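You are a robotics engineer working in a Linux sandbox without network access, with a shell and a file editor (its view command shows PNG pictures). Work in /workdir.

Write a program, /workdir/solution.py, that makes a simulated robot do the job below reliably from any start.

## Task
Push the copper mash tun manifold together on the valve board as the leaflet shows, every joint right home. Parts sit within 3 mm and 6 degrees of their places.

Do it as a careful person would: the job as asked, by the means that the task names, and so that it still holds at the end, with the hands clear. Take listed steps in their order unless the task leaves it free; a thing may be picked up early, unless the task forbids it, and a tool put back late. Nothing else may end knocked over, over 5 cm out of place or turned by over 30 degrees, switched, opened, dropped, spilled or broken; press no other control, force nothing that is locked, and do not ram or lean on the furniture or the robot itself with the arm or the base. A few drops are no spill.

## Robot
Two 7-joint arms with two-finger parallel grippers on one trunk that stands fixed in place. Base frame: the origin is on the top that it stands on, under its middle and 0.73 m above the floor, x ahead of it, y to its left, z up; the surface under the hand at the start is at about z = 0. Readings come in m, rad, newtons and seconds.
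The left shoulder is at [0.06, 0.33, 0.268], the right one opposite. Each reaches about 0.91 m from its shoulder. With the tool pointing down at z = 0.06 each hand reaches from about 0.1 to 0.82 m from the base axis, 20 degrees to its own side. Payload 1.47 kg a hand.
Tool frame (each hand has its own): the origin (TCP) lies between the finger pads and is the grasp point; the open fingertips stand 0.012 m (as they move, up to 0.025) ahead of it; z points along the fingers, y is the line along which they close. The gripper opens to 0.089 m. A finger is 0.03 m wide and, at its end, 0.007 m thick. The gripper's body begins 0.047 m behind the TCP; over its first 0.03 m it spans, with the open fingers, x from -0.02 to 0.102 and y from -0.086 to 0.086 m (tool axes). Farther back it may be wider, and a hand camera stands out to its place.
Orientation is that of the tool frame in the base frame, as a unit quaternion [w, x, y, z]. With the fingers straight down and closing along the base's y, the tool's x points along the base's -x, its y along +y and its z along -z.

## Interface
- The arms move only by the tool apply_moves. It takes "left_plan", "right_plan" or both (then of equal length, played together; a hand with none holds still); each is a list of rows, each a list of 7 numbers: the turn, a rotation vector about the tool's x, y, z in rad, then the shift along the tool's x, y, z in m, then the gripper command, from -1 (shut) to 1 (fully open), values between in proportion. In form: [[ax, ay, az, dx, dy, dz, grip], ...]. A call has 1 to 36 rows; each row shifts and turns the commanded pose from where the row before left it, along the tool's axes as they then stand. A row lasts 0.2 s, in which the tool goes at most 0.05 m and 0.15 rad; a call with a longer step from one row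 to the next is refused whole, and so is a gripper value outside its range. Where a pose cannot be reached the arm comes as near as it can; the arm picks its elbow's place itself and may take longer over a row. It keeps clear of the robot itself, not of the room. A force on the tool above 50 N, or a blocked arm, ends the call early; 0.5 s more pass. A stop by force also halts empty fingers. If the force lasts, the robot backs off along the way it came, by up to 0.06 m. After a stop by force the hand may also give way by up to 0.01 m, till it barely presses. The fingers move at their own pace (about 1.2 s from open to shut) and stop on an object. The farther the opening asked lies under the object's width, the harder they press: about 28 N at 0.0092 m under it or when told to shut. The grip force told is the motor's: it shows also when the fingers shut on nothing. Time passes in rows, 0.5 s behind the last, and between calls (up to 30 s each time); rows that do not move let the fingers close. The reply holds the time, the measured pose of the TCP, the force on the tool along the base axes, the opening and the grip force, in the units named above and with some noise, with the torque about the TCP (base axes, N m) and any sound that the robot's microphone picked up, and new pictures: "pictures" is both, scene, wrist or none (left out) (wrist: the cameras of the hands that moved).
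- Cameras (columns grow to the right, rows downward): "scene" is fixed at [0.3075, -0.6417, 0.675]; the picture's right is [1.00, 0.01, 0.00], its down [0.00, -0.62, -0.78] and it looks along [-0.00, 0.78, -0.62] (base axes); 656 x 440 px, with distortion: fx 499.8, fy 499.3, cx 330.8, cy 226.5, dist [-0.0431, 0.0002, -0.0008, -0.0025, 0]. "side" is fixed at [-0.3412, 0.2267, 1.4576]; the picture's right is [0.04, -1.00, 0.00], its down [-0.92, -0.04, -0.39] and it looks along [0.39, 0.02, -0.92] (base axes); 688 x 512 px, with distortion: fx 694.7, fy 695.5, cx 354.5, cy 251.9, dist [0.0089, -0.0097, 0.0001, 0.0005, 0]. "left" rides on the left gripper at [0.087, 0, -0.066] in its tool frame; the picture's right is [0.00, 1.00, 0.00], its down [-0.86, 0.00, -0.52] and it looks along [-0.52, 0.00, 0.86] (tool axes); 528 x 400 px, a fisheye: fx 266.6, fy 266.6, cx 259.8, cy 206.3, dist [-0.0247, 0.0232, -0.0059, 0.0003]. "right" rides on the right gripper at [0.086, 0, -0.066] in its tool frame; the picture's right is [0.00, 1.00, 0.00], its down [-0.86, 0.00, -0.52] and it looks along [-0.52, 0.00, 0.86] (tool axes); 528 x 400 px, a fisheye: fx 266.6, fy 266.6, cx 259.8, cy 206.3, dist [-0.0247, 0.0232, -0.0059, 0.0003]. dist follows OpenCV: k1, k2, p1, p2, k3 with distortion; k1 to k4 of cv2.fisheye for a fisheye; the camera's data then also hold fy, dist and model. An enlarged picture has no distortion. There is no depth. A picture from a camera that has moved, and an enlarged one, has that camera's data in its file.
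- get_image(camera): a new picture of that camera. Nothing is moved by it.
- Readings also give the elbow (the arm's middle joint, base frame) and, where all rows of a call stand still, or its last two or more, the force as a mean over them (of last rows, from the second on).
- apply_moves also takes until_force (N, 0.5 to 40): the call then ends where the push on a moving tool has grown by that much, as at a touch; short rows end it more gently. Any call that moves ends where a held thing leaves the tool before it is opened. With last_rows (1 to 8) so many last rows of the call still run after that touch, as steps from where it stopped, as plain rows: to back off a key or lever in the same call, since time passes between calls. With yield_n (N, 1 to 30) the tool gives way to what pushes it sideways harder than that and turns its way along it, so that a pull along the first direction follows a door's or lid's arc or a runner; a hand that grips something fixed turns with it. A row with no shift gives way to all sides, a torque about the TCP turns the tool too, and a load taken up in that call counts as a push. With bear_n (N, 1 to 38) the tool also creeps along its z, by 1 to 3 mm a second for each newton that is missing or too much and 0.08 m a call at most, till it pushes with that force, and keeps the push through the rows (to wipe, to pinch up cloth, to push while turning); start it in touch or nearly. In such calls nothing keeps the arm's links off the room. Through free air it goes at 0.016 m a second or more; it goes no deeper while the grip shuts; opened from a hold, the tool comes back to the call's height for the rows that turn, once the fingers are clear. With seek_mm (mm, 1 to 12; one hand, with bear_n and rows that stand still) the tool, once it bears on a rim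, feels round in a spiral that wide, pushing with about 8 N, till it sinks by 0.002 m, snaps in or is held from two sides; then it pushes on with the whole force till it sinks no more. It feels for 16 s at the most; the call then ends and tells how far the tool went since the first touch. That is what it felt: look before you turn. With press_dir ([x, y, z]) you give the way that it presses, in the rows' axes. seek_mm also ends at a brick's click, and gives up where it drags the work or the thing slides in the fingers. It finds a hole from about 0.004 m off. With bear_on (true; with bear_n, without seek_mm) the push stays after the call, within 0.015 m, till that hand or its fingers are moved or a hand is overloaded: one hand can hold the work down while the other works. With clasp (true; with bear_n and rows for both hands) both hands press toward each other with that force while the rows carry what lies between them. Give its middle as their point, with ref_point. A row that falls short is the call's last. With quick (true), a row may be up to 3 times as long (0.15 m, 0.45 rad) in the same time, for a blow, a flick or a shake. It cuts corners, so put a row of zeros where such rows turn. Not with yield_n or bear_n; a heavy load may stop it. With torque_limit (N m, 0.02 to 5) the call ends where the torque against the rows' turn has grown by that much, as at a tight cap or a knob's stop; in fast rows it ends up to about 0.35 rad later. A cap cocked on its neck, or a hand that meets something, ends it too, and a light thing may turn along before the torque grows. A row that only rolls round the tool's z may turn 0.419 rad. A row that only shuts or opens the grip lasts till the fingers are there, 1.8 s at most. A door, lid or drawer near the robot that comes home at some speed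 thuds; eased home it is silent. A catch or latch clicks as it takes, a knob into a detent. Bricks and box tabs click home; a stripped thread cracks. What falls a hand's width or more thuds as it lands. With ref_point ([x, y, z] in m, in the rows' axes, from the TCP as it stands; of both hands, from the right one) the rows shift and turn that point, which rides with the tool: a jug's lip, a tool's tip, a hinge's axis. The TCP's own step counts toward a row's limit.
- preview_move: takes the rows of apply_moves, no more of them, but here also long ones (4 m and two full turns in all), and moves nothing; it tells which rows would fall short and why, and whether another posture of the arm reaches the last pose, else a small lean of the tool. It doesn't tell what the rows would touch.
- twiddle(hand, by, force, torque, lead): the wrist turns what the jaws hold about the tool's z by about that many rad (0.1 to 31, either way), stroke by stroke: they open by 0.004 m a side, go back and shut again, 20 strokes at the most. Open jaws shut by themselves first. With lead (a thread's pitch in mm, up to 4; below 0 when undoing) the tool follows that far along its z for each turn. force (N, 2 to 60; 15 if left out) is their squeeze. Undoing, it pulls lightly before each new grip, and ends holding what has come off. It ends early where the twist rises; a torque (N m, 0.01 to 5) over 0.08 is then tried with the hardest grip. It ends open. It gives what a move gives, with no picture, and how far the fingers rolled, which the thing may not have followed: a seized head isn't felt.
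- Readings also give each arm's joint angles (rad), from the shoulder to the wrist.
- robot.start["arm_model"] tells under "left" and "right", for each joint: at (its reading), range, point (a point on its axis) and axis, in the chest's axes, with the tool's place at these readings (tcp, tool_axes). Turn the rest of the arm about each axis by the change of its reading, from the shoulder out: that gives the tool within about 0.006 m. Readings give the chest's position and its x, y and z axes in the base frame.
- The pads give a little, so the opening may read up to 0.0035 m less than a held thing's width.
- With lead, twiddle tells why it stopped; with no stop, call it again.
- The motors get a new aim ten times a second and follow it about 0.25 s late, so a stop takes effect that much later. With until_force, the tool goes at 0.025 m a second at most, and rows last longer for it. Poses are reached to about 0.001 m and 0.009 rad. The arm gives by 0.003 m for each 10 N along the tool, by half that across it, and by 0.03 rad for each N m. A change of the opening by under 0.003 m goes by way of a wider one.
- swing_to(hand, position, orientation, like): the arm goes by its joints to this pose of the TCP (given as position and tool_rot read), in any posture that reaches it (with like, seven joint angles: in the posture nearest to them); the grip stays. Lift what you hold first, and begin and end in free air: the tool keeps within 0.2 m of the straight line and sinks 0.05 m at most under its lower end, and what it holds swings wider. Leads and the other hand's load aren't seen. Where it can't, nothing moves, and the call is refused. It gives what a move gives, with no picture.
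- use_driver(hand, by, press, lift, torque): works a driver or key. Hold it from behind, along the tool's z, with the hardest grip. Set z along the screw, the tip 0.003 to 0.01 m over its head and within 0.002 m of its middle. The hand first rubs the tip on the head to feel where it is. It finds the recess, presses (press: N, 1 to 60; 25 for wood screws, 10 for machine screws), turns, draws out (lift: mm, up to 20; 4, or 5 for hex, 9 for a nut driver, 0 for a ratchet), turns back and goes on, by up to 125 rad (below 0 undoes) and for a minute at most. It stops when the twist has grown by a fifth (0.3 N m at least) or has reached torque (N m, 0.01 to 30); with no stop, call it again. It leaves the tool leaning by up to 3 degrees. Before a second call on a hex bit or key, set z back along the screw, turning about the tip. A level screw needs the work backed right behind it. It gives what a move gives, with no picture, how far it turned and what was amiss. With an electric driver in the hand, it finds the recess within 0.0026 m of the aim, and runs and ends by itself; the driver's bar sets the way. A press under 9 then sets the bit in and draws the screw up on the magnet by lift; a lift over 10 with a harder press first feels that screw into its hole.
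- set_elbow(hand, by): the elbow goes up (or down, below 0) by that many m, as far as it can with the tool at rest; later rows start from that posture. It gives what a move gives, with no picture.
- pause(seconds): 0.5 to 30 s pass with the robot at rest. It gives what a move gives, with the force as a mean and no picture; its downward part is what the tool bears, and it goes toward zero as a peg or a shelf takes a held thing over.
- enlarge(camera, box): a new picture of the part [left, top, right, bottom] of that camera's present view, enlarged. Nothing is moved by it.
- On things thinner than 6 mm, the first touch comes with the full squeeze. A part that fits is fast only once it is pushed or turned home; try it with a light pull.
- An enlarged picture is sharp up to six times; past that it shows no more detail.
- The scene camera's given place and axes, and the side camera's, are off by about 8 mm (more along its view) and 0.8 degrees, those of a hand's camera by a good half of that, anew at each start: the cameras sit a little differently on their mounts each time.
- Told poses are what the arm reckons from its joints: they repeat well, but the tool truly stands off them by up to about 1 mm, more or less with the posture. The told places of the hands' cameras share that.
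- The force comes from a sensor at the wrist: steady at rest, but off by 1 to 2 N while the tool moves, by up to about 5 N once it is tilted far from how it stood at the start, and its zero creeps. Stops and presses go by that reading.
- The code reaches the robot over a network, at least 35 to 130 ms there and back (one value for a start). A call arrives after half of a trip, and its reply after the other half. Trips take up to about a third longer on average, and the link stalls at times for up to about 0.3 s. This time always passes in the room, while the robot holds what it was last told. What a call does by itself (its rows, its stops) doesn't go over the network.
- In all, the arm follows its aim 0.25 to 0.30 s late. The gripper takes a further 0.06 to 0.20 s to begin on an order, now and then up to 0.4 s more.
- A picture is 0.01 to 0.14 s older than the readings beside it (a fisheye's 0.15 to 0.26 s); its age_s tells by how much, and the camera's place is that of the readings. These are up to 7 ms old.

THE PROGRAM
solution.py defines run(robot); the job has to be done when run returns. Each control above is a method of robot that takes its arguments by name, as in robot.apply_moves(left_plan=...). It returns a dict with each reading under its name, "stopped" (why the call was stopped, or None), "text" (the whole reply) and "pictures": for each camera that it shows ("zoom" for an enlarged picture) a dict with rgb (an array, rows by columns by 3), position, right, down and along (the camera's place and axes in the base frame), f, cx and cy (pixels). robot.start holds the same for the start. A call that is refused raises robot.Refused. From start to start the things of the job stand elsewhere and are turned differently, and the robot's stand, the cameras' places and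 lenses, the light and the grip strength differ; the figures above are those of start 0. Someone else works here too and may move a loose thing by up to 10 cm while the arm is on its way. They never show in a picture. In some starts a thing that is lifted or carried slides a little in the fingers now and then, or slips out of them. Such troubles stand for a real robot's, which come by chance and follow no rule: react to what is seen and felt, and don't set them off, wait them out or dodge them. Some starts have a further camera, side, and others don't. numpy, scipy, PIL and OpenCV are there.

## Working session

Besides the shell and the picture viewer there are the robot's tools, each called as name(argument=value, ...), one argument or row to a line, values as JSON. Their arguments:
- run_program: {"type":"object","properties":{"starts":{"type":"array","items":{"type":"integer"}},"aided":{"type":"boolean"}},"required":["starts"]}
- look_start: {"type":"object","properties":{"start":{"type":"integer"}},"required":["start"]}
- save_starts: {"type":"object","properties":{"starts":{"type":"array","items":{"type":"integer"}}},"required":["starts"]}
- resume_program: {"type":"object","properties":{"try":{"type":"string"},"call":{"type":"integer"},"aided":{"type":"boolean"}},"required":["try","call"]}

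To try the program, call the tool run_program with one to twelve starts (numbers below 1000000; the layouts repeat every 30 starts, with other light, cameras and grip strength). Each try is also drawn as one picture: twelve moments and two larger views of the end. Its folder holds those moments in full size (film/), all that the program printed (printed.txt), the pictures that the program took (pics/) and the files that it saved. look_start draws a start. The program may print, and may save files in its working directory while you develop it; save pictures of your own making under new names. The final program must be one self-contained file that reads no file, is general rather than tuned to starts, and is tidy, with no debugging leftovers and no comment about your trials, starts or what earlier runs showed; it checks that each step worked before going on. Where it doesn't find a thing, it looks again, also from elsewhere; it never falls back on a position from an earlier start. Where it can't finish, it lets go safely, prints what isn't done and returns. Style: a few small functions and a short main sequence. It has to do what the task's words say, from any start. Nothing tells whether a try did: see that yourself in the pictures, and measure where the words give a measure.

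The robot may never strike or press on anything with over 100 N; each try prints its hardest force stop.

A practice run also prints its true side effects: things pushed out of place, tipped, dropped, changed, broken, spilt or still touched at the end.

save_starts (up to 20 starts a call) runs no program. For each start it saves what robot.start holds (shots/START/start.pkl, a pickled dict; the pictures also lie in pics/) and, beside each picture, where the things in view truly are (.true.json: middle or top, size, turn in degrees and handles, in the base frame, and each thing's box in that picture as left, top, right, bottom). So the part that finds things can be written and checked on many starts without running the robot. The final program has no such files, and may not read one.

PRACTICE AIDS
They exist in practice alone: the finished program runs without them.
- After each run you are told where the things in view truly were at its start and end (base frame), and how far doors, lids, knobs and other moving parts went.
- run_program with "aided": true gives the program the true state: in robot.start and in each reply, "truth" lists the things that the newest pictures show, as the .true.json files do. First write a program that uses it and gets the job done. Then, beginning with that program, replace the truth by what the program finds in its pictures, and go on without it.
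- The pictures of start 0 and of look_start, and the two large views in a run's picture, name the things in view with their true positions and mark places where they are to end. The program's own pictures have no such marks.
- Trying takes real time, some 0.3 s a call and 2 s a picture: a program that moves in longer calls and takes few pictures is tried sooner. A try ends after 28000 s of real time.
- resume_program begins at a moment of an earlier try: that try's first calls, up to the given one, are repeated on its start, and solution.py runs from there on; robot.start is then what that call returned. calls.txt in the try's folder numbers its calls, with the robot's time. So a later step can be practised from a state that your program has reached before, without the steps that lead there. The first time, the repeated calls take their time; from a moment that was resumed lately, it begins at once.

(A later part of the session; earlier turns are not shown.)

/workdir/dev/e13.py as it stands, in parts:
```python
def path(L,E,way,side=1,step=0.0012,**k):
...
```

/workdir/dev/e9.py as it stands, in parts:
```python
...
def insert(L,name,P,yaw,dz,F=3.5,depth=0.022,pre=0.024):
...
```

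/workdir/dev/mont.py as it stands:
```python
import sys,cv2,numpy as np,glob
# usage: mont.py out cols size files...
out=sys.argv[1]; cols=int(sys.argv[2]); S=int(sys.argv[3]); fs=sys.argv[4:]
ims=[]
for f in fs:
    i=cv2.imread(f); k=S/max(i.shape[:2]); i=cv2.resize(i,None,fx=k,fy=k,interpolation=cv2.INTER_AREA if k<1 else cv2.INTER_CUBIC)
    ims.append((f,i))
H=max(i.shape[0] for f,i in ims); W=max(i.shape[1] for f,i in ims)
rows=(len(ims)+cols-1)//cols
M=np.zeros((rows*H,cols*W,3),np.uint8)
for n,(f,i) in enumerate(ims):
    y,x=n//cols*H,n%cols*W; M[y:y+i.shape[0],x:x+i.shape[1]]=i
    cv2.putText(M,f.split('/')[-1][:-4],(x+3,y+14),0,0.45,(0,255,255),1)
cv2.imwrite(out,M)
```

View /tmp/m.png

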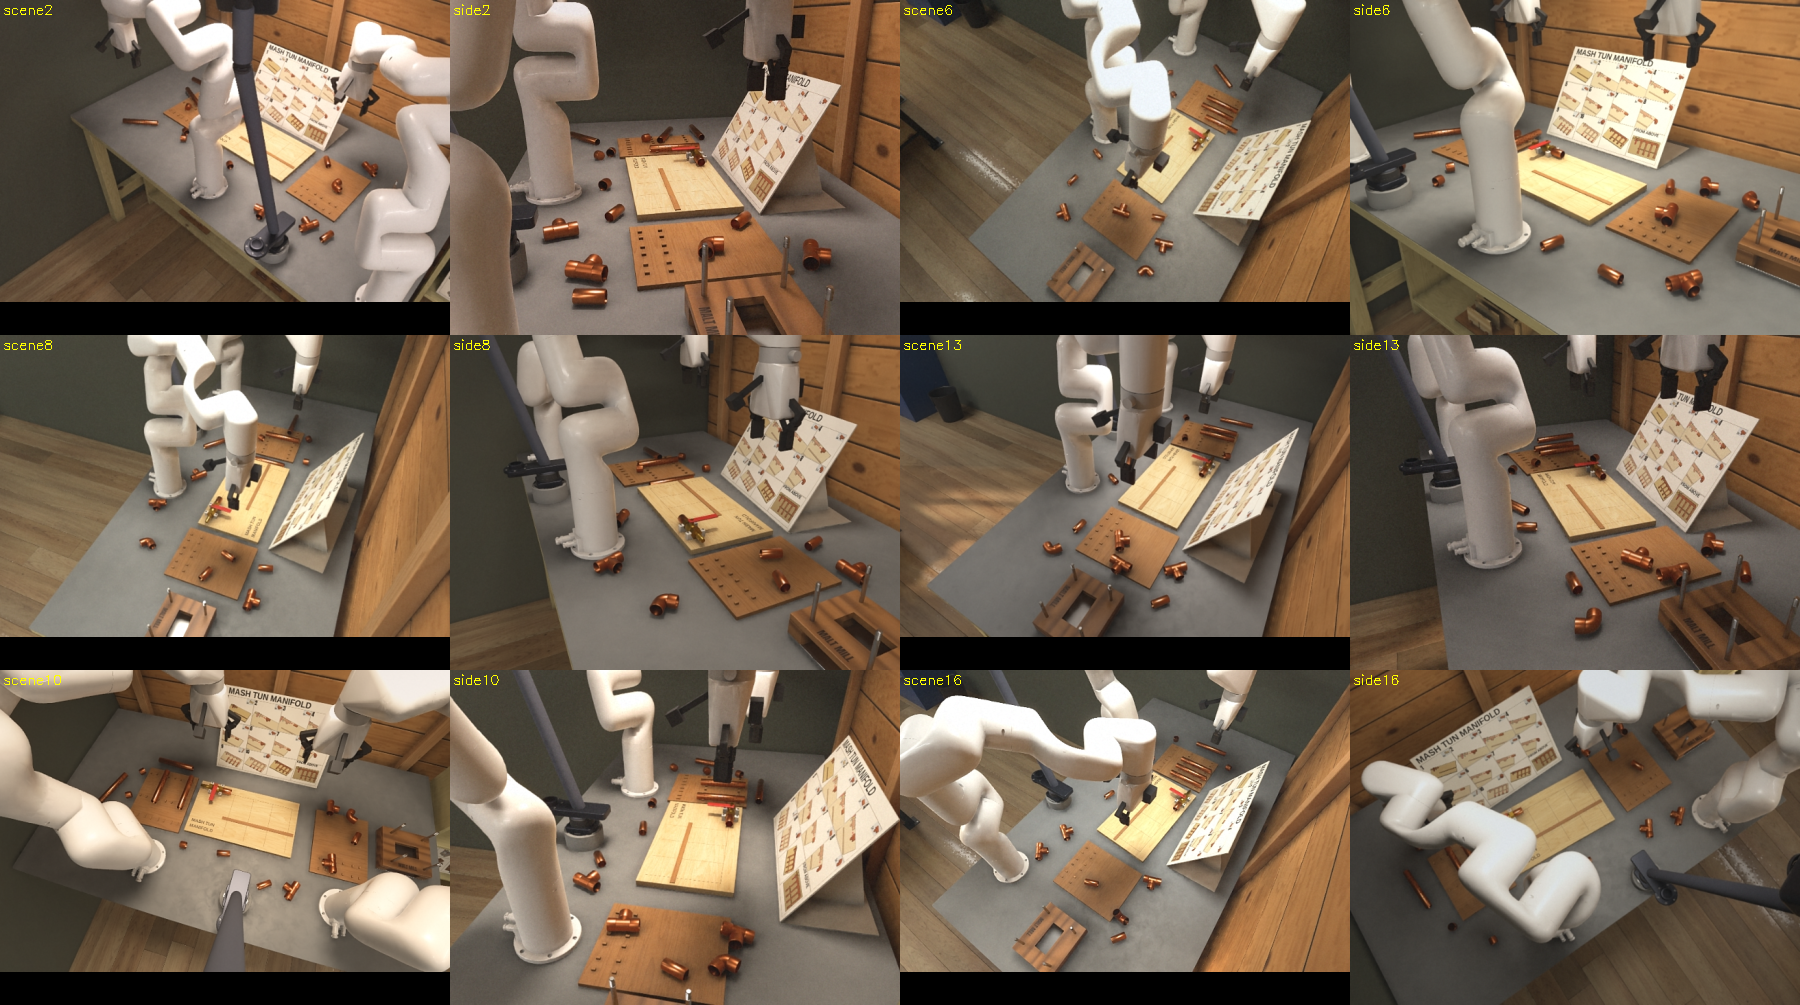

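```bash
cd /workdir; cat > dev/truth.py <<'EOF'
import json,glob,numpy as np
def truth(s):
    T={}
    for f in glob.glob(f'/workdir/shots/{s}/pics/*.true.json'):
        for t in json.load(open(f))['things']: T[(t['name'],tuple(t['centre']))]=t
    return list(T.values())
EOF
python3 - <<'EOF'
import sys; sys.path.insert(0,'dev')
from truth import *
for s in range(20):
    T=truth(s); b=[t for t in T if t['name']=='valve board'][0]; out=[]
    for t in T:
        c=np.array(t['centre']); rl=np.hypot(c[0]-.06,c[1]-.33); rr=np.hypot(c[0]-.06,c[1]+.33); rp=np.hypot(c[0],c[1])
        if t is b: continue
        n={'copper tee':'T','short pipe':'S','copper elbow':'E','drilled pipe':'D','stop end':'C'}[t['name']]
        if min(rl,rr)<0.17: out.append(f"{n}({c[0]:.2f},{c[1]:.2f})r{min(rl,rr)*1e3:.0f}/{max(rl,rr)*1e3:.0f}")
        elif rp<0.14: out.append(f"{n}pole({c[0]:.2f},{c[1]:.2f})")
        elif min(rl,rr)>0.6: out.append(f"{n}far{min(rl,rr)*1e3:.0f}")
        if n in 'TE' and t['tilt'] not in(0,180): out.append(f"{n}tilt{t['tilt']}z{c[2]*1e3:.0f}")
        h=t['foot_top_z'][1]-t['foot_top_z'][0]
        if n=='C' and h<0.024: out.append('Cstand')
        if n=='S' and h>0.04: out.append('Sstand')
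    print(s,b['centre'][1],' '.join(out))
A=np.array([[t['centre'][0],t['centre'][1]-round([b for b in truth(s) if b['name']=='valve board'][0]['centre'][1]-0.048,1)-0.048] for s in range(20) for t in truth(s)])
print(A.min(0),A.max(0))
EOF
```

```text
0 0.245 T(0.14,-0.18)r169/520 S(0.12,0.18)r167/510 Etilt132z17
1 0.345 Cfar627 Cfar659 T(0.14,0.25)r114/587
2 0.346 Dfar651 C(0.18,0.34)r119/685
3 0.052 S(0.12,-0.21)r137/539 Etilt16z19
4 0.045 C(0.19,0.30)r138/643
5 0.254 Cfar606 Spole(0.10,-0.07)
6 -0.263 Cpole(0.12,-0.03) S(0.10,-0.44)r117/771
7 0.051 C(0.19,0.40)r151/743 Spole(0.12,-0.00) Ttilt11z19 S(0.18,-0.27)r135/610
8 -0.27 C(0.17,0.23)r150/572 T(0.14,-0.24)r121/572 T(0.06,-0.44)r106/766
9 0.054 C(0.06,0.25)r76/584 Cpole(0.07,0.09) Spole(0.13,0.02)
10 0.045 C(0.13,0.22)r128/558 T(0.08,-0.17)r165/496 T(0.20,-0.28)r148/628 Ttilt1z23 Spole(0.07,-0.08) Ttilt12z20
11 0.158 C(0.18,0.29)r123/629 C(0.10,0.42)r101/753
12 0.248 C(0.10,0.44)r118/773 Ttilt11z20
13 -0.167 C(0.22,0.28)r168/629 S(0.15,-0.27)r113/604
14 0.349 Dfar633 Tfar604
15 -0.145 C(0.22,0.35)r162/698 Ttilt15z17 Ttilt16z21
16 0.156 Cstand C(0.19,0.43)r168/774 T(0.11,-0.22)r119/554 Etilt90z18
17 0.049 T(0.15,-0.41)r119/742 E(0.17,-0.27)r128/615
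18 0.145 C(0.21,0.37)r152/716 Tpole(0.07,-0.09) S(0.11,-0.21)r134/540
19 0.245 C(0.20,0.42)r163/764 Tfar679 S(0.15,0.20)r162/535
[ 0.059 -0.494] [0.666 0.544]
```

```bash
cd /workdir; python3 - <<'EOF'
import cv2
def crop(f,b,o): 
    i=cv2.imread(f); cv2.imwrite(o,i[b[1]:b[3],b[0]:b[2]])
import numpy as np
for s,c,b in ((8,'scene',(230,80,470,300)),(6,'side',(330,0,600,170)),(2,'side',(360,0,600,200)),(10,'side',(250,0,500,200)),(8,'side',(60,200,330,400)),(10,'side',(60,120,330,330))):
    crop(f'shots/{s}/pics/000_{c}.png',b,f'/tmp/v/h{s}{c}{b[0]}.png')
EOF
python3 dev/mont.py /tmp/m.png 3 520 /tmp/v/h*.png
```

```text
(no output)
```

View /tmp/m.png

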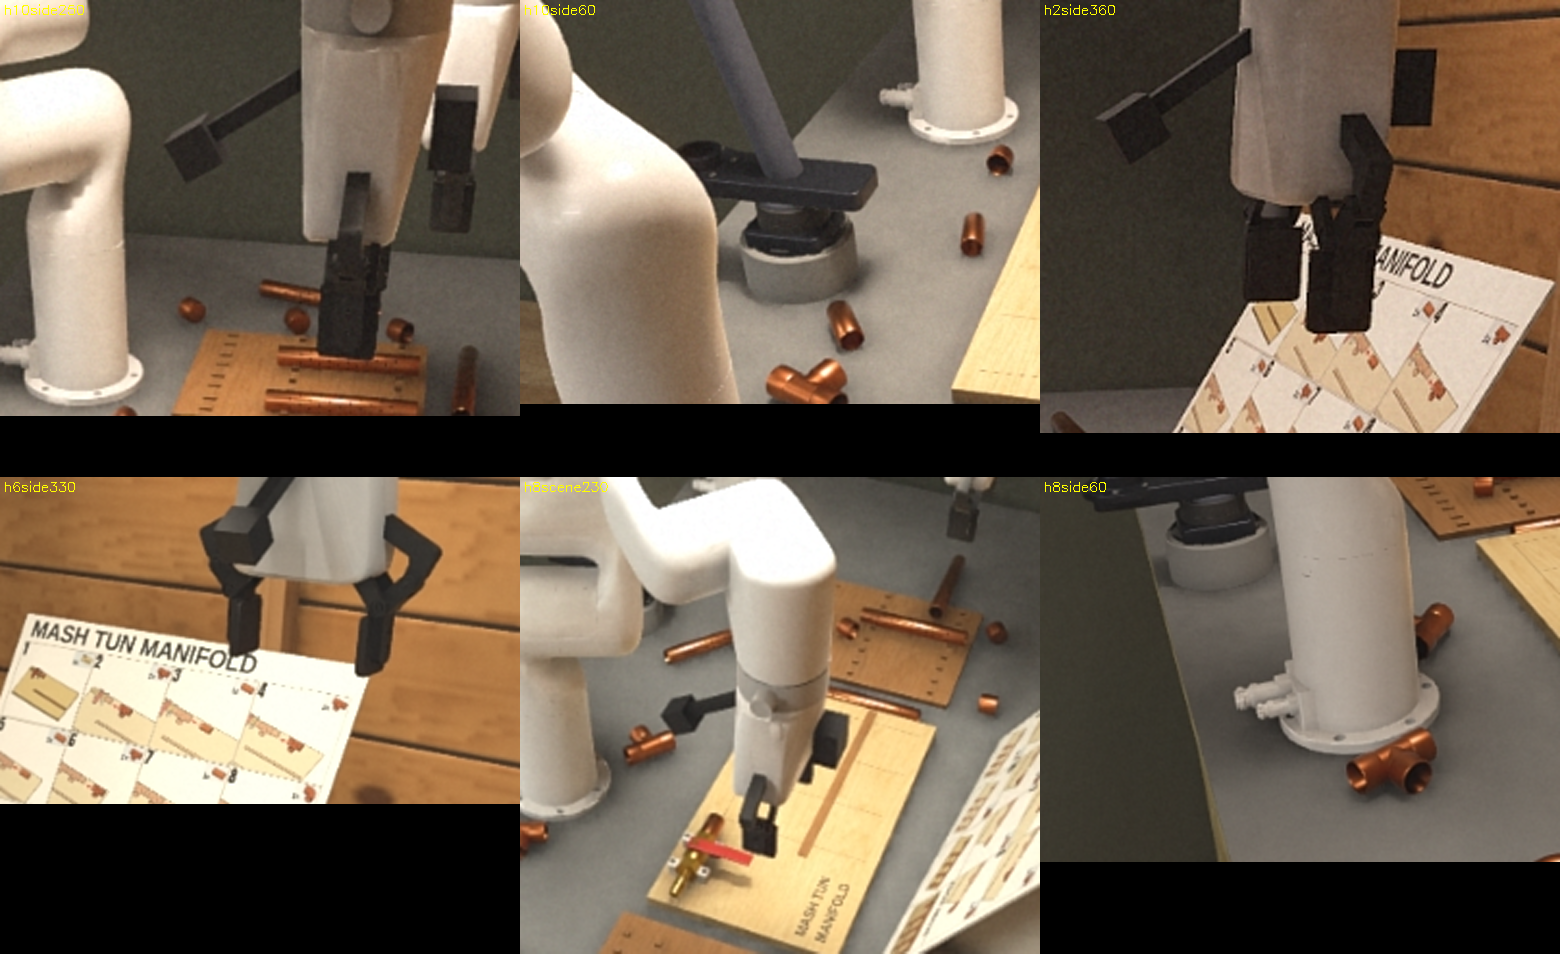

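```bash
mkdir -p /workdir/src; cd /workdir; cat > src/10_geometry.py <<'EOF'
# ---------------------------------------------------------------- geometry

def turn(vector):
    """Rotation matrix of a rotation vector."""
    return cv2.Rodrigues(np.asarray(vector, float))[0]


def angles(rotation):
    """Rotation vector of a rotation matrix."""
    return Rotation.from_matrix(rotation).as_rotvec()


def pose(place=(0, 0, 0), rotation=np.eye(3)):
    T = np.eye(4)
    T[:3, :3], T[:3, 3] = rotation, place
    return T


def flat(x=0.0, y=0.0, z=0.0, yaw=0.0):
    return pose((x, y, z), turn((0, 0, yaw)))


def hand_pose(place, heading, lean=0.0):
    """Fingers down, closing level, camera toward the heading; a positive lean lifts the camera."""
    return pose(place, turn((0, 0, heading)) @ turn((np.pi, 0, 0)) @ turn((0, lean, 0)))


def shifted(T, by):
    return pose(T[:3, 3] + by, T[:3, :3])


def placed(T, points):
    return np.asarray(points, float) @ T[:3, :3].T + T[:3, 3]


def heading_of(T):
    return np.arctan2(T[1, 0], T[0, 0])


def apart(A, B):
    return norm(A[:3, 3] - B[:3, 3])


def unit(vectors):
    return vectors / (norm(vectors, axis=-1, keepdims=True) + 1e-12)


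def grid(*ranges):
    return np.stack(np.meshgrid(*ranges, indexing='ij'), -1).reshape(-1, len(ranges))

EOF
cat > src/20_camera.py <<'EOF'
# ---------------------------------------------------------------- pictures

class View:
    """One picture with its camera's geometry, corrected by how the camera truly sits on its mount."""

    def __init__(self, picture, mount):
        axes = np.column_stack([picture['right'], picture['down'], picture['along']])
        self.told = pose(picture['position'], Rotation.from_matrix(axes).as_matrix())
        self.rgb, self.focal = picture['rgb'], picture['f']
        self.middle = np.array([picture['cx'], picture['cy']])
        self.bend = np.r_[picture['dist'][::-1], 1] if picture.get('model') == 'fisheye' else None
        self.correct(mount)

    def correct(self, mount):
        T = self.told @ pose(mount[:3], turn(mount[3:]))
        self.eye, self.axes = T[:3, 3], T[:3, :3]

    def pixels(self, points):
        seen = (points - self.eye) @ self.axes
        if self.bend is None:
            return self.middle + self.focal * seen[..., :2] / np.maximum(seen[..., 2:], 1e-3)
        angle = np.arctan2(norm(seen[..., :2], axis=-1, keepdims=True), seen[..., 2:])
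        return self.middle + self.focal * unit(seen[..., :2]) * angle * np.polyval(self.bend, angle ** 2)

    def sample(self, image, points, outside=0):
        """The image's values at a 2-D array of points in space."""
        return cv2.remap(image, self.pixels(points).astype(np.float32), None, cv2.INTER_LINEAR,
                         borderValue=(outside,) * 4)

EOF
cat > src/40_arm.py <<'EOF'
# ---------------------------------------------------------------- arms

class Trouble(Exception):
    """A step did not work; the caller looks again and tries another way."""


class Arm:
    """One arm: its kinematics, its last readings, its motions and its hand camera."""

    def __init__(self, robot, name):
        model, chest = robot.start['arm_model'][name], np.array(robot.start['chest position'])
        self.robot, self.name, self.mount, self.grip = robot, name, np.zeros(6), 1.0
        self.rest, self.limits = np.array(model['at']), np.array(model['range'])
        self.pivots, self.spindles = np.array(model['point']) + chest, np.array(model['axis'])
        self.tool = pose(np.array(model['tcp']) + chest, np.array(model['tool_axes']).T)
        self.base = self.pivots[0]
        self.read(robot.start)
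        self.aim = self.now
        self.lens = inv(self.now) @ View(robot.start['pictures'][name], self.mount).told

    def read(self, reply):
        w, x, y, z = reply[self.name + '_tool_rot']
        self.now = pose(reply[self.name + '_position'], Rotation.from_quat([x, y, z, w]).as_matrix())
        self.joints = np.array(reply[self.name + '_joint angles'])
        self.force, self.gap = np.array(reply[self.name + '_ft_force']), reply[self.name + '_finger_gap']
        return reply

    def forward(self, joints):
        R, t = np.eye(3), np.zeros(3)
        pivots, spindles = np.empty((7, 3)), np.empty((7, 3))
        for i in range(7):
            pivots[i], spindles[i] = R @ self.pivots[i] + t, R @ self.spindles[i]
            R = R @ turn(self.spindles[i] * (joints[i] - self.rest[i]))
            t = pivots[i] - R @ self.pivots[i]
        return pose(t, R) @ self.tool, pivots, spindles

    def solve(self, T, joints, spare=0.12):
        """Joint angles for a pose, near the given ones and with the same swivel; None if out of reach."""
        joints = np.array(joints, float)
        for _ in range(25):
            now, pivots, spindles = self.forward(joints)
            twist = cv2.Rodrigues(T[:3, :3] @ now[:3, :3].T)[0].ravel()
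            miss = np.r_[T[:3, 3] - now[:3, 3], 0.3 * twist]
            if np.abs(miss).max() < 5e-4:
                joints[6] = (joints[6] + np.pi) % (2 * np.pi) - np.pi
                room = np.minimum(joints - self.limits[:, 0], self.limits[:, 1] - joints)
                return joints if room.min() > 0.04 and room[6] > spare and joints[3] > 0.75 else None
            J = np.vstack([np.cross(spindles, now[:3, 3] - pivots).T, 0.3 * spindles.T])
            J[:, 2] = 0
            step = J.T @ np.linalg.solve(J @ J.T + 1e-4 * np.eye(6), miss)
            joints += step / max(1, np.abs(step).max() / 0.5)
        return None

    def posture(self, *poses, spare=0.12):
        """An elbow-up posture for the first pose from which the others are reached too, or None."""
        wrist = placed(poses[0], (0, 0, -0.25)) - self.base
        if not 0.1 < norm(wrist) < 0.8:
            return None
        azimuth, sense = np.arctan2(wrist[1], wrist[0]), np.sign(self.spindles[0, 2])
        for swivel in (0, 0.6, -0.6):
            roll = (sense * (azimuth - heading_of(poses[0])) + np.pi) % (2 * np.pi) - np.pi
            path = [np.array([sense * azimuth, 0.3, swivel, 2.1, 0, 0.7, roll])]
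            for T in poses:
                joints = self.solve(T, path[-1], spare)
                if joints is None or (len(path) > 1 and np.abs(joints - path[-1]).max() > 1.2):
                    break
                path.append(joints)
            else:
                return path[1]
        return None

    def rows(self, poses, step):
        rows, last = [], self.aim
        for T in poses:
            twist, shift = angles(last[:3, :3].T @ T[:3, :3]), last[:3, :3].T @ (T[:3, 3] - last[:3, 3])
            count = int(max(1, np.ceil(norm(shift) / step), np.ceil(norm(twist) / min(0.14, 40 * step))))
            rows += [[*(twist / count), *(turn(twist * i / count).T @ shift / count), self.grip]
                     for i in range(count)]
            last = T
        return np.array(rows).tolist()

    def move(self, *poses, step=0.035, **options):
        """Straight moves through the poses. Tells whether a touch ended them early."""
        rows, start = self.rows(poses, step), self.aim
        for i in range(0, len(rows), 36):
            reply = self.read(self.robot.apply_moves(**{self.name + '_plan': rows[i:i + 36]}, **options))
            if reply['stopped']:
                break
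        self.aim = poses[-1]
        if reply['stopped'] and 'commanded pose now lies on' in reply['stopped']:
            way = unit(poses[-1][:3, 3] - start[:3, 3])
            self.aim = shifted(start, way * ((self.now[:3, 3] - start[:3, 3]) @ way))
        elif reply['stopped']:
            self.aim = self.now
        return bool(reply['stopped'])

    def swing(self, T, joints):
        x, y, z, w = Rotation.from_matrix(T[:3, :3]).as_quat()
        reply = self.read(self.robot.swing_to(hand=self.name, position=T[:3, 3].tolist(),
                                              orientation=[w, x, y, z], like=joints.tolist()))
        self.aim = self.now if reply['stopped'] else T
        return not reply['stopped']

    def jaws(self, width):
        self.grip = float(np.clip(2 * width / FULL_OPENING - 1, -1, 1))
        self.move(self.aim)

    def look(self):
        return View(self.robot.get_image(camera=self.name)['pictures'][self.name], self.mount)

    def zoom(self, view, point, size):
        """An enlargement of the present view, about so many metres wide around a point."""
        half = np.clip(0.5 * size * view.focal / norm(point - view.eye), 44, 199)
        middle = np.clip(view.pixels(point), half, np.array(view.rgb.shape[1::-1]) - half)
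        box = np.r_[middle - half, middle + half].astype(int).tolist()
        return View(self.robot.enlarge(camera=self.name, box=box)['pictures']['zoom'], self.mount)

EOF
cat > src/00_head.py <<'EOF'
"""Assemble the copper mash tun manifold on its valve board, in the leaflet's order."""
import cv2
import numpy as np
from numpy.linalg import inv, norm
from scipy.spatial.transform import Rotation

FULL_OPENING = 0.089

EOF
cat > dev/c1.py <<'EOF'
import pickle,time
def log(*a):
    with open('log.txt','a') as f: print(*a,file=f)
S=[]
def things(r):
    t=r.get('truth') or []
    return t.get('things',t) if isinstance(t,dict) else t
def station(arm,eye,heading,lean):
    T=hand_pose((0,0,0),heading,lean); T=shifted(T,np.array(eye)-(T@arm.lens)[:3,3]); q=arm.posture(T)
    if q is None: log('no posture',arm.name,eye,heading); return False
    try: arm.swing(T,q)
    except arm.robot.Refused as e: log('refused',e,arm.name,eye,heading,q.round(2),arm.joints.round(2)); return False
    return True
def keep(arm,tag,r,**k):
    S.append(dict(tag=tag,hand=arm.name,now=arm.now,gap=arm.gap,pic=list(r['pictures'].values())[0],truth=things(r),**k))
def run(robot):
    t0=time.time()
    arms=[Arm(robot,n) for n in ('left','right')]
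    b=[t for t in things(robot.start) if t['name']=='valve board'][0]; Yb=b['centre'][1]
    for a in arms:
        a.move(shifted(a.aim,[0,0,max(0,0.34-a.aim[2,3])])); s=np.sign(a.base[1])
        station(a,(0.36,0.42*s,0.45),0,0)
    for a in arms:
        s=np.sign(a.base[1])
        station(a,(0.32,0.16*s,0.45),-s*np.pi/2,0.27); keep(a,'first',robot.get_image(camera=a.name))
        yc=s*min(0.3,max(-0.1,s*Yb))
        for k,h in enumerate((-1.9,-0.7,0.5,1.7)):
            h=h+np.arctan2(yc-a.base[1],0.27); d=np.array([np.cos(h),np.sin(h),0])
            T=np.array([0.33,yc,0.30 if k%2 else 0.24])+0.06*d
            if station(a,T,h,0.2): keep(a,'cal',robot.get_image(camera=a.name))
        for dy in (-0.5,-0.3,-0.1,0.1,0.3,0.5)[::int(s)]:
            y=Yb+dy
            if y*s<0: continue
            if not station(a,(0.33,y,0.40),np.sign(y-a.base[1])*np.pi/2,0.27): continue
            r=robot.get_image(camera=a.name); keep(a,'survey',r); v=View(r['pictures'][a.name],a.mount)
            for t in things(r):
                c=np.array(t['centre'])
                if t['name']!='valve board' and abs(c[1]-y)<0.21:
                    half=np.clip(0.5*(0.22 if 'dri' in t['name'] else 0.12)*v.focal/norm(c-v.eye),44,199)
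                    m=np.clip(v.pixels(c),half,np.array([528,400])-half)
                    keep(a,'zoom',robot.enlarge(camera=a.name,box=np.r_[m-half,m+half].astype(int).tolist()),of=t)
        station(a,(0.36,0.42*s,0.45),0,0)
    pickle.dump(S,open('S.pkl','wb')); log('real',time.time()-t0,t0,time.time())
EOF
cat src/00* src/10* src/20* src/40* dev/c1.py > solution.py
```

```text
(no output)
```

run_program(
  starts=[0,8,9,16],
  aided=true,
)

```text
start 0: the program ran to its end; ended at 57 s after 71 calls; force stops 0; side effects: none; picture: runs/017_start0/film.png
truly, at the start (base frame, m): valve board middle [0.346, 0.245, 0.028], turned -90.0 degrees; drilled pipe middle [0.402, 0.748, 0.011], turned 76.0 degrees; stop end middle [0.515, 0.548, 0.014], turned -62.0 degrees; drilled pipe middle [0.388, 0.605, 0.02], turned -90.0 degrees; stop end middle [0.133, 0.502, 0.014], turned -32.0 degrees; drilled pipe middle [0.388, 0.553, 0.02], turned -90.0 degrees; stop end middle [0.25, 0.733, 0.014], turned 50.0 degrees; drilled pipe middle [0.173, 0.55, 0.011], turned 167.0 degrees; stop end middle [0.204, 0.661, 0.014], turned 33.0 degrees; copper tee middle [0.347, 0.012, 0.023], turned -173.0 degrees; short pipe middle [0.374, -0.128, 0.02], turned 80.0 degrees; copper tee middle [0.144, -0.183, 0.014], turned 18.0 degrees; short pipe middle [0.124, 0.176, 0.011], turned 151.0 degrees; copper tee middle [0.143, 0.03, 0.014], turned -76.0 degrees; short pipe middle [0.51, -0.086, 0.011], turned -7.0 degrees; copper elbow middle [0.346, -0.208, 0.017], turned -125.0 degrees
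truly, at the end (base frame, m): valve board middle [0.346, 0.245, 0.028], turned -90.0 degrees; drilled pipe middle [0.402, 0.748, 0.011], turned 76.0 degrees; stop end middle [0.515, 0.548, 0.014], turned -62.0 degrees; drilled pipe middle [0.388, 0.605, 0.02], turned -90.0 degrees; stop end middle [0.133, 0.502, 0.014], turned -32.0 degrees; drilled pipe middle [0.388, 0.553, 0.02], turned -90.0 degrees; stop end middle [0.25, 0.733, 0.014], turned 50.0 degrees; drilled pipe middle [0.173, 0.55, 0.011], turned 167.0 degrees; stop end middle [0.204, 0.661, 0.014], turned 33.0 degrees; copper tee middle [0.347, 0.012, 0.023], turned -173.0 degrees; short pipe middle [0.374, -0.128, 0.02], turned 80.0 degrees; copper tee middle [0.144, -0.183, 0.014], turned 18.0 degrees; short pipe middle [0.124, 0.176, 0.011], turned 151.0 degrees; copper tee middle [0.143, 0.03, 0.014], turned -76.0 degrees; short pipe middle [0.51, -0.086, 0.011], turned -7.0 degrees; copper elbow middle [0.346, -0.208, 0.017], turned -125.0 degrees

start 8: the program ran to its end; ended at 57 s after 68 calls; force stops 0; side effects: none; picture: runs/017_start8/film.png
truly, at the start (base frame, m): valve board middle [0.355, -0.27, 0.028], turned 89.0 degrees; drilled pipe middle [0.408, 0.219, 0.017], turned 0.0 degrees; stop end middle [0.499, 0.142, 0.014], turned 33.0 degrees; drilled pipe middle [0.388, 0.105, 0.02], turned -90.0 degrees; stop end middle [0.173, 0.231, 0.014], turned -9.0 degrees; drilled pipe middle [0.14, -0.014, 0.011], turned 139.0 degrees; stop end middle [0.304, 0.065, 0.023], turned -113.0 degrees; drilled pipe middle [0.368, -0.062, 0.011], turned -91.0 degrees; stop end middle [0.521, -0.008, 0.014], turned -87.0 degrees; copper tee middle [0.137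, -0.237, 0.014], turned -128.0 degrees; short pipe middle [0.391, -0.555, 0.02], turned 161.0 degrees; copper tee middle [0.515, -0.674, 0.014], turned 92.0 degrees; short pipe middle [0.518, -0.549, 0.011], turned -163.0 degrees; copper tee middle [0.063, -0.436, 0.014], turned 21.0 degrees; short pipe middle [0.349, -0.643, 0.02], turned 73.0 degrees; copper elbow middle [0.117, -0.601, 0.014], turned 50.0 degrees
truly, at the end (base frame, m): valve board middle [0.355, -0.27, 0.028], turned 89.0 degrees; drilled pipe middle [0.408, 0.219, 0.017], turned 0.0 degrees; stop end middle [0.499, 0.142, 0.014], turned 33.0 degrees; drilled pipe middle [0.388, 0.105, 0.02], turned -90.0 degrees; stop end middle [0.173, 0.231, 0.014], turned -9.0 degrees; drilled pipe middle [0.14, -0.014, 0.011], turned 139.0 degrees; stop end middle [0.304, 0.065, 0.023], turned -113.0 degrees; drilled pipe middle [0.368, -0.062, 0.011], turned -91.0 degrees; stop end middle [0.521, -0.008, 0.014], turned -87.0 degrees; copper tee middle [0.137, -0.237, 0.014], turned -128.0 degrees; short pipe middle [0.391, -0.555, 0.02], turned 161.0 degrees; copper tee middle [0.515, -0.674, 0.014], turned 92.0 degrees; short pipe middle [0.518, -0.549, 0.011], turned -163.0 degrees; copper tee middle [0.063, -0.436, 0.014], turned 21.0 degrees; short pipe middle [0.349, -0.643, 0.02], turned 73.0 degrees; copper elbow middle [0.117, -0.601, 0.014], turned 50.0 degrees

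start 9: the program ran to its end; ended at 62 s after 69 calls; force stops 0; side effects: none; picture: runs/017_start9/film.png
truly, at the start (base frame, m): valve board middle [0.337, 0.054, 0.028], turned -90.0 degrees; drilled pipe middle [0.425, 0.552, 0.011], turned 63.0 degrees; stop end middle [0.308, 0.337, 0.023], turned -94.0 degrees; drilled pipe middle [0.388, 0.405, 0.02], turned -90.0 degrees; stop end middle [0.059, 0.254, 0.014], turned 166.0 degrees; drilled pipe middle [0.114, 0.514, 0.011], turned 26.0 degrees; stop end middle [0.357, 0.461, 0.023], turned 70.0 degrees; drilled pipe middle [0.457, 0.355, 0.02], turned 97.0 degrees; stop end middle [0.067, 0.086, 0.014], turned -46.0 degrees; copper tee middle [0.351, -0.367, 0.023], turned -142.0 degrees; short pipe middle [0.129, 0.017, 0.011], turned 64.0 degrees; copper tee middle [0.241, -0.397, 0.014], turned 0.0 degrees; short pipe middle [0.453, -0.182, 0.02], turned 90.0 degrees; copper tee middle [0.514, -0.277, 0.014], turned 76.0 degrees; short pipe middle [0.079, -0.121, 0.011], turned 27.0 degrees; copper elbow middle [0.316, -0.193, 0.023], turned -41.0 degrees
truly, at the end (base frame, m): valve board middle [0.337, 0.054, 0.028], turned -90.0 degrees; drilled pipe middle [0.425, 0.552, 0.011], turned 63.0 degrees; stop end middle [0.308, 0.337, 0.023], turned -94.0 degrees; drilled pipe middle [0.388, 0.405, 0.02], turned -90.0 degrees; stop end middle [0.059, 0.254, 0.014], turned 166.0 degrees; drilled pipe middle [0.114, 0.514, 0.011], turned 26.0 degrees; stop end middle [0.357, 0.461, 0.023], turned 70.0 degrees; drilled pipe middle [0.457, 0.355, 0.02], turned 97.0 degrees; stop end middle [0.067, 0.086, 0.014], turned -46.0 degrees; copper tee middle [0.351, -0.367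, 0.023], turned -142.0 degrees; short pipe middle [0.129, 0.017, 0.011], turned 64.0 degrees; copper tee middle [0.241, -0.397, 0.014], turned 0.0 degrees; short pipe middle [0.453, -0.182, 0.02], turned 90.0 degrees; copper tee middle [0.514, -0.277, 0.014], turned 76.0 degrees; short pipe middle [0.079, -0.121, 0.011], turned 27.0 degrees; copper elbow middle [0.316, -0.193, 0.023], turned -41.0 degrees

start 16: the program ran to its end; ended at 62 s after 69 calls; force stops 0; side effects: none; picture: runs/017_start16/film.png
truly, at the start (base frame, m): valve board middle [0.346, 0.156, 0.028], turned -94.0 degrees; drilled pipe middle [0.397, 0.659, 0.011], turned -86.0 degrees; stop end middle [0.223, 0.62, 0.011], turned -167.0 degrees; drilled pipe middle [0.388, 0.505, 0.02], turned -90.0 degrees; stop end middle [0.194, 0.432, 0.014], turned 127.0 degrees; drilled pipe middle [0.388, 0.453, 0.02], turned -90.0 degrees; stop end middle [0.518, 0.586, 0.014], turned -104.0 degrees; drilled pipe middle [0.388, 0.401, 0.02], turned -90.0 degrees; stop end middle [0.112, 0.532, 0.014], turned 86.0 degrees; copper tee middle [0.11, -0.222, 0.014], turned 130.0 degrees; short pipe middle [0.158, 0.141, 0.011], turned 77.0 degrees; copper tee middle [0.514, -0.094, 0.014], turned 19.0 degrees; short pipe middle [0.342, -0.216, 0.02], turned 22.0 degrees; copper tee middle [0.133, -0.104, 0.014], turned 147.0 degrees; short pipe middle [0.523, -0.31, 0.011], turned -124.0 degrees; copper elbow middle [0.492, -0.254, 0.018], turned 174.0 degrees
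truly, at the end (base frame, m): valve board middle [0.346, 0.156, 0.028], turned -94.0 degrees; drilled pipe middle [0.397, 0.659, 0.011], turned -86.0 degrees; stop end middle [0.223, 0.62, 0.011], turned -167.0 degrees; drilled pipe middle [0.388, 0.505, 0.02], turned -90.0 degrees; stop end middle [0.194, 0.432, 0.014], turned 127.0 degrees; drilled pipe middle [0.388, 0.453, 0.02], turned -90.0 degrees; stop end middle [0.518, 0.586, 0.014], turned -104.0 degrees; drilled pipe middle [0.388, 0.401, 0.02], turned -90.0 degrees; stop end middle [0.112, 0.532, 0.014], turned 86.0 degrees; copper tee middle [0.11, -0.222, 0.014], turned 130.0 degrees; short pipe middle [0.158, 0.141, 0.011], turned 77.0 degrees; copper tee middle [0.514, -0.094, 0.014], turned 19.0 degrees; short pipe middle [0.342, -0.216, 0.02], turned 22.0 degrees; copper tee middle [0.133, -0.104, 0.014], turned 147.0 degrees; short pipe middle [0.523, -0.31, 0.011], turned -124.0 degrees; copper elbow middle [0.492, -0.254, 0.018], turned 174.0 degrees
```

```bash
cd /workdir; ls -d runs/*|tail -4; for d in $(ls -d runs/*|tail -4); do cat $d/log.txt; done; df -h . | tail -1; du -sh runs
```

```text
runs/017_start0
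runs/017_start16
runs/017_start8
runs/017_start9
real 80.970130443573 1798060991.1636941 1798061072.1338277
real 84.3833179473877 1798060989.6017787 1798061073.9850993
real 78.92940855026245 1798060989.978078 1798061068.9074886
real 82.21795511245728 1798060991.539254 1798061073.7572122
/dev/vda        252G  2.0G   80G   3% /
476M	runs
```

```bash
cd /workdir
python3 - <<'EOF'
import pickle,cv2,os
os.system('rm /tmp/v/*')
for s in (8,16):
    S=pickle.load(open(f'runs/017_start{s}/S.pkl','rb'))
    for i,d in enumerate(S):
        if d['tag']=='survey': cv2.imwrite(f'/tmp/v/s{s}_{i:02d}{d["hand"][0]}.png',d['pic']['rgb'][...,::-1])
EOF
python3 dev/mont.py /tmp/m.png 4 480 /tmp/v/s8* /tmp/v/s16*
```

```text
(no output)
```

View /tmp/m.png

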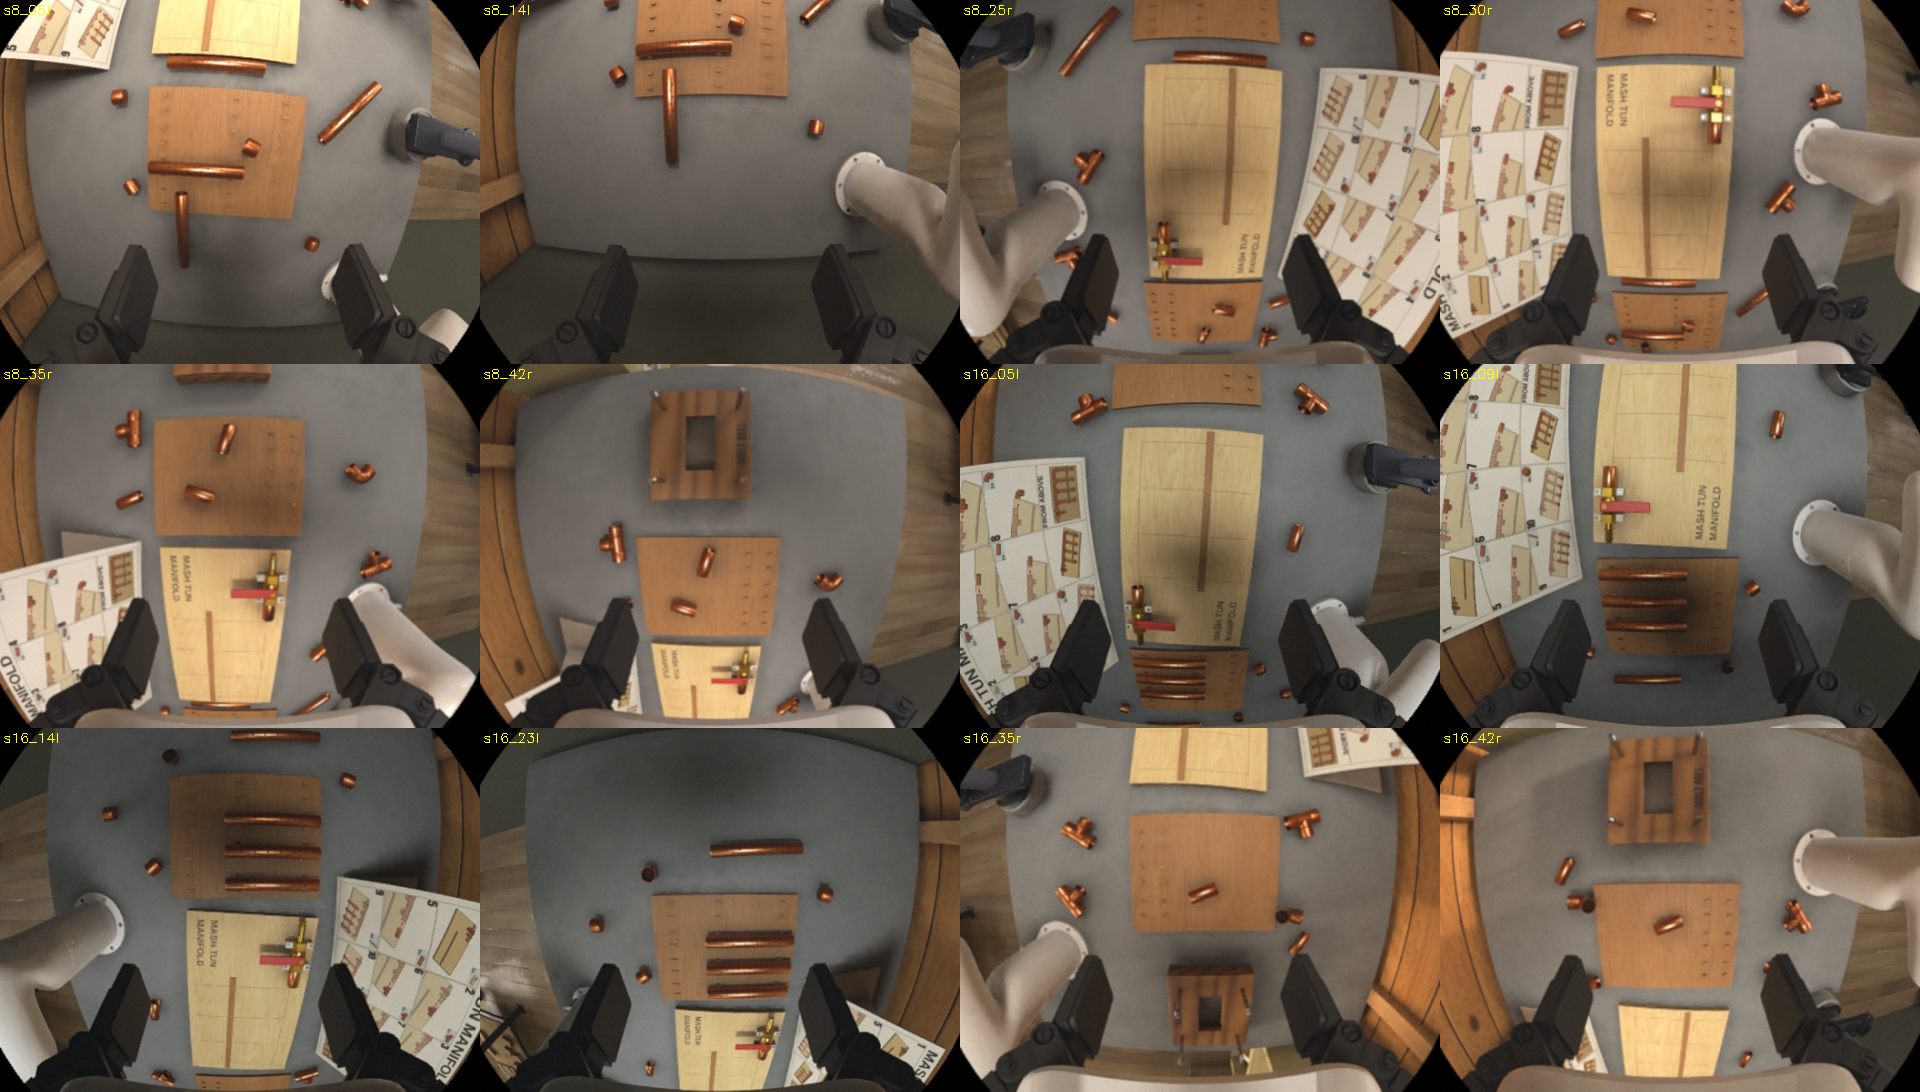

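```bash
cd /workdir; python3 - <<'EOF'
import pickle,cv2,os
os.system('rm /tmp/v/*')
n=0
for s in (0,8,9,16):
    S=pickle.load(open(f'runs/017_start{s}/S.pkl','rb'))
    for i,d in enumerate(S):
        if d['tag']=='zoom' and (d['of']['foot_top_z'][0]>0.002 or d['of']['tilt'] in (90,132) or i%9==0): 
            n+=1
            if n%2: cv2.imwrite(f'/tmp/v/s{s}_{i:02d}.png',d['pic']['rgb'][...,::-1])
EOF
ls /tmp/v | wc -l; python3 dev/mont.py /tmp/m.png 6 320 $(ls /tmp/v/* | head -24)
```

```text
28
```

View /tmp/m.png

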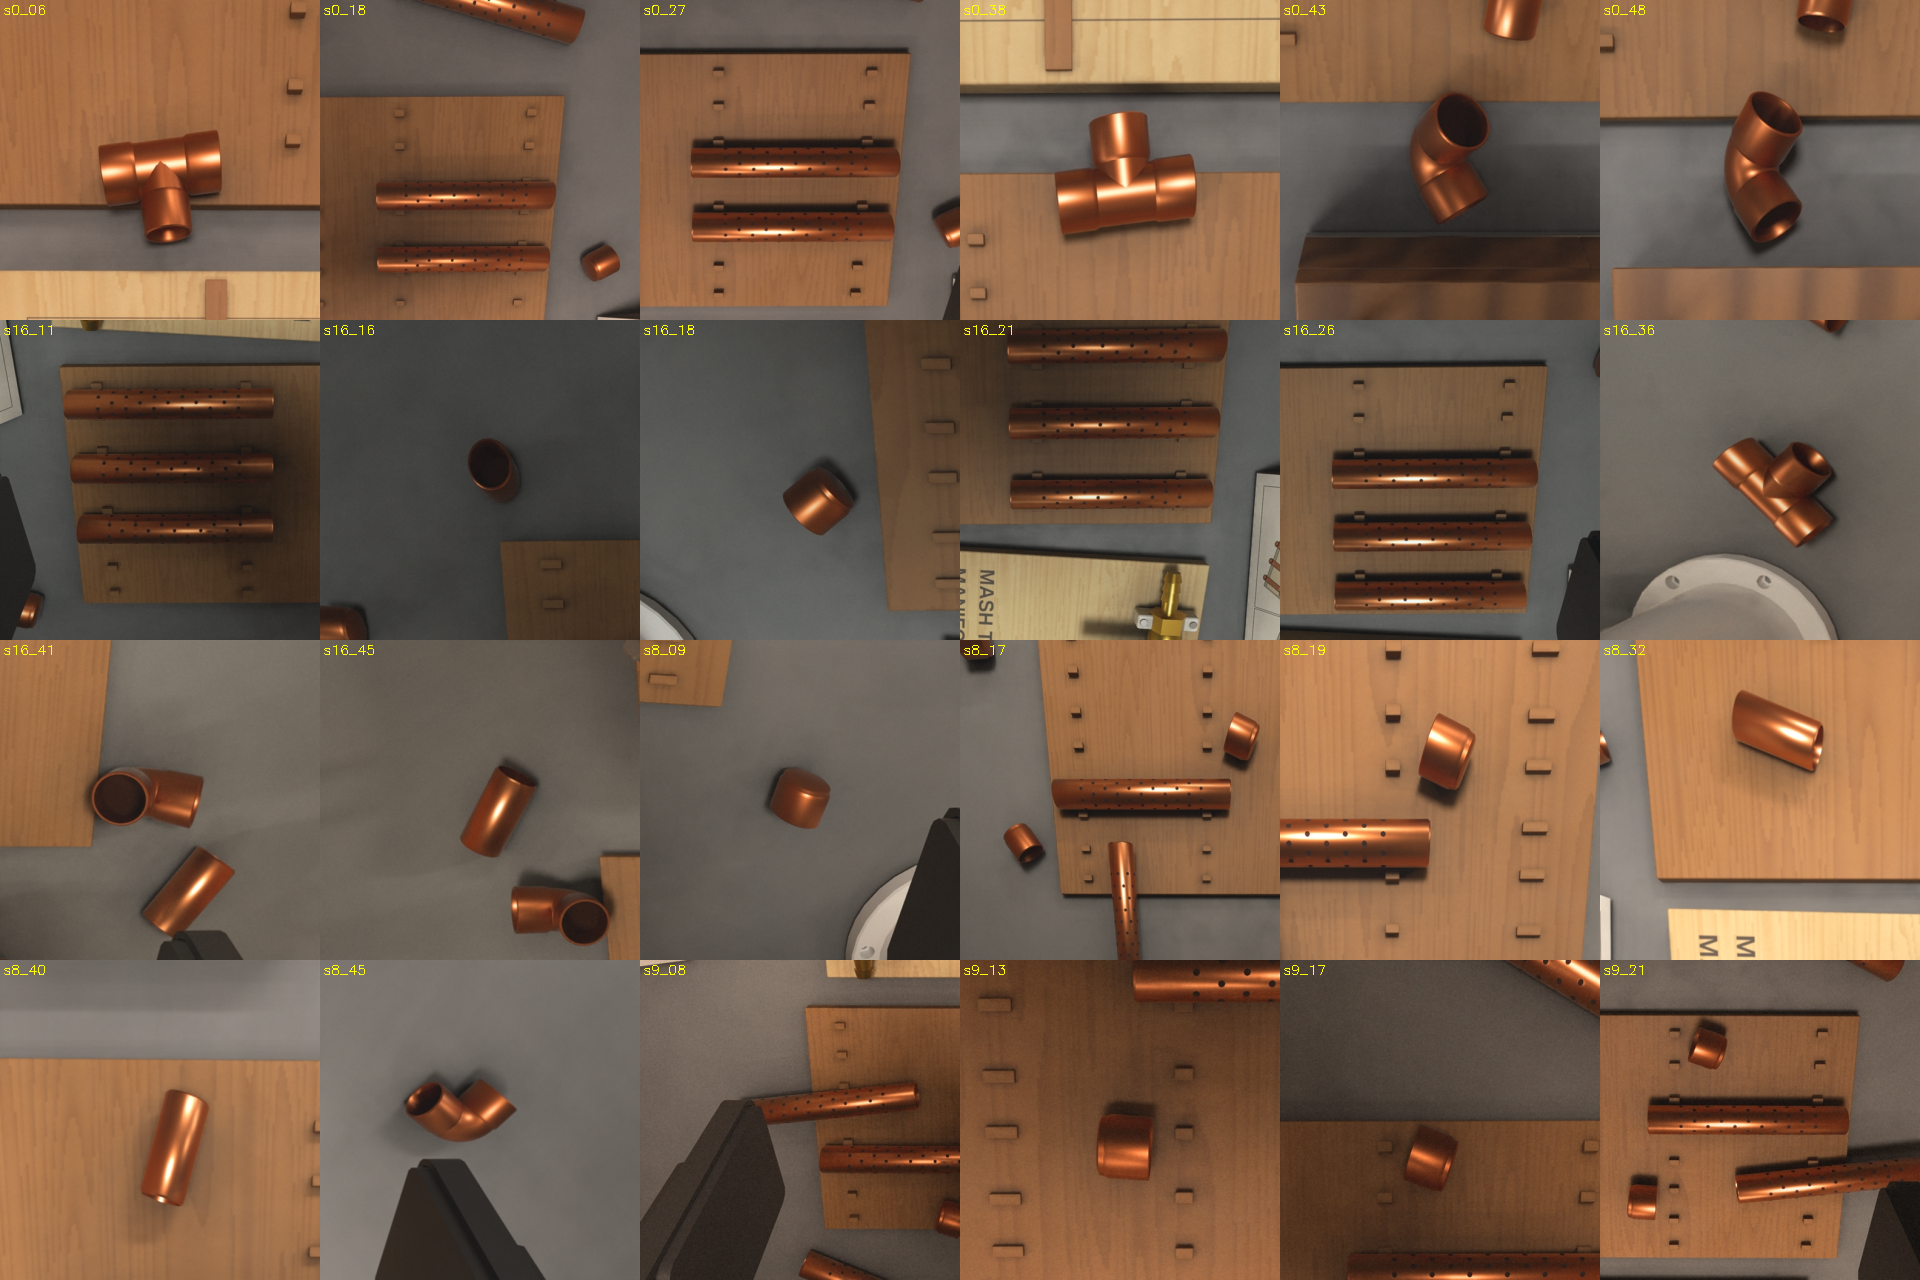

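```bash
cd /workdir; python3 - <<'EOF'
import cv2,glob,numpy as np,os
fs=sorted(glob.glob('/tmp/v/s*'))[:24]; os.makedirs('/tmp/w',exist_ok=True); os.system('rm /tmp/w/*')
for f in fs:
    i=cv2.GaussianBlur(cv2.imread(f).astype(np.float32),(0,0),1.5)+4
    a=np.log(i[...,2]/i[...,1]); 
    cv2.imwrite('/tmp/w/'+f[7:],cv2.applyColorMap(np.clip(a*255,0,255).astype(np.uint8),cv2.COLORMAP_TURBO))
EOF
python3 dev/mont.py /tmp/m.png 6 300 /tmp/w/*
```

```text
rm: cannot remove '/tmp/w/*': No such file or directory
```

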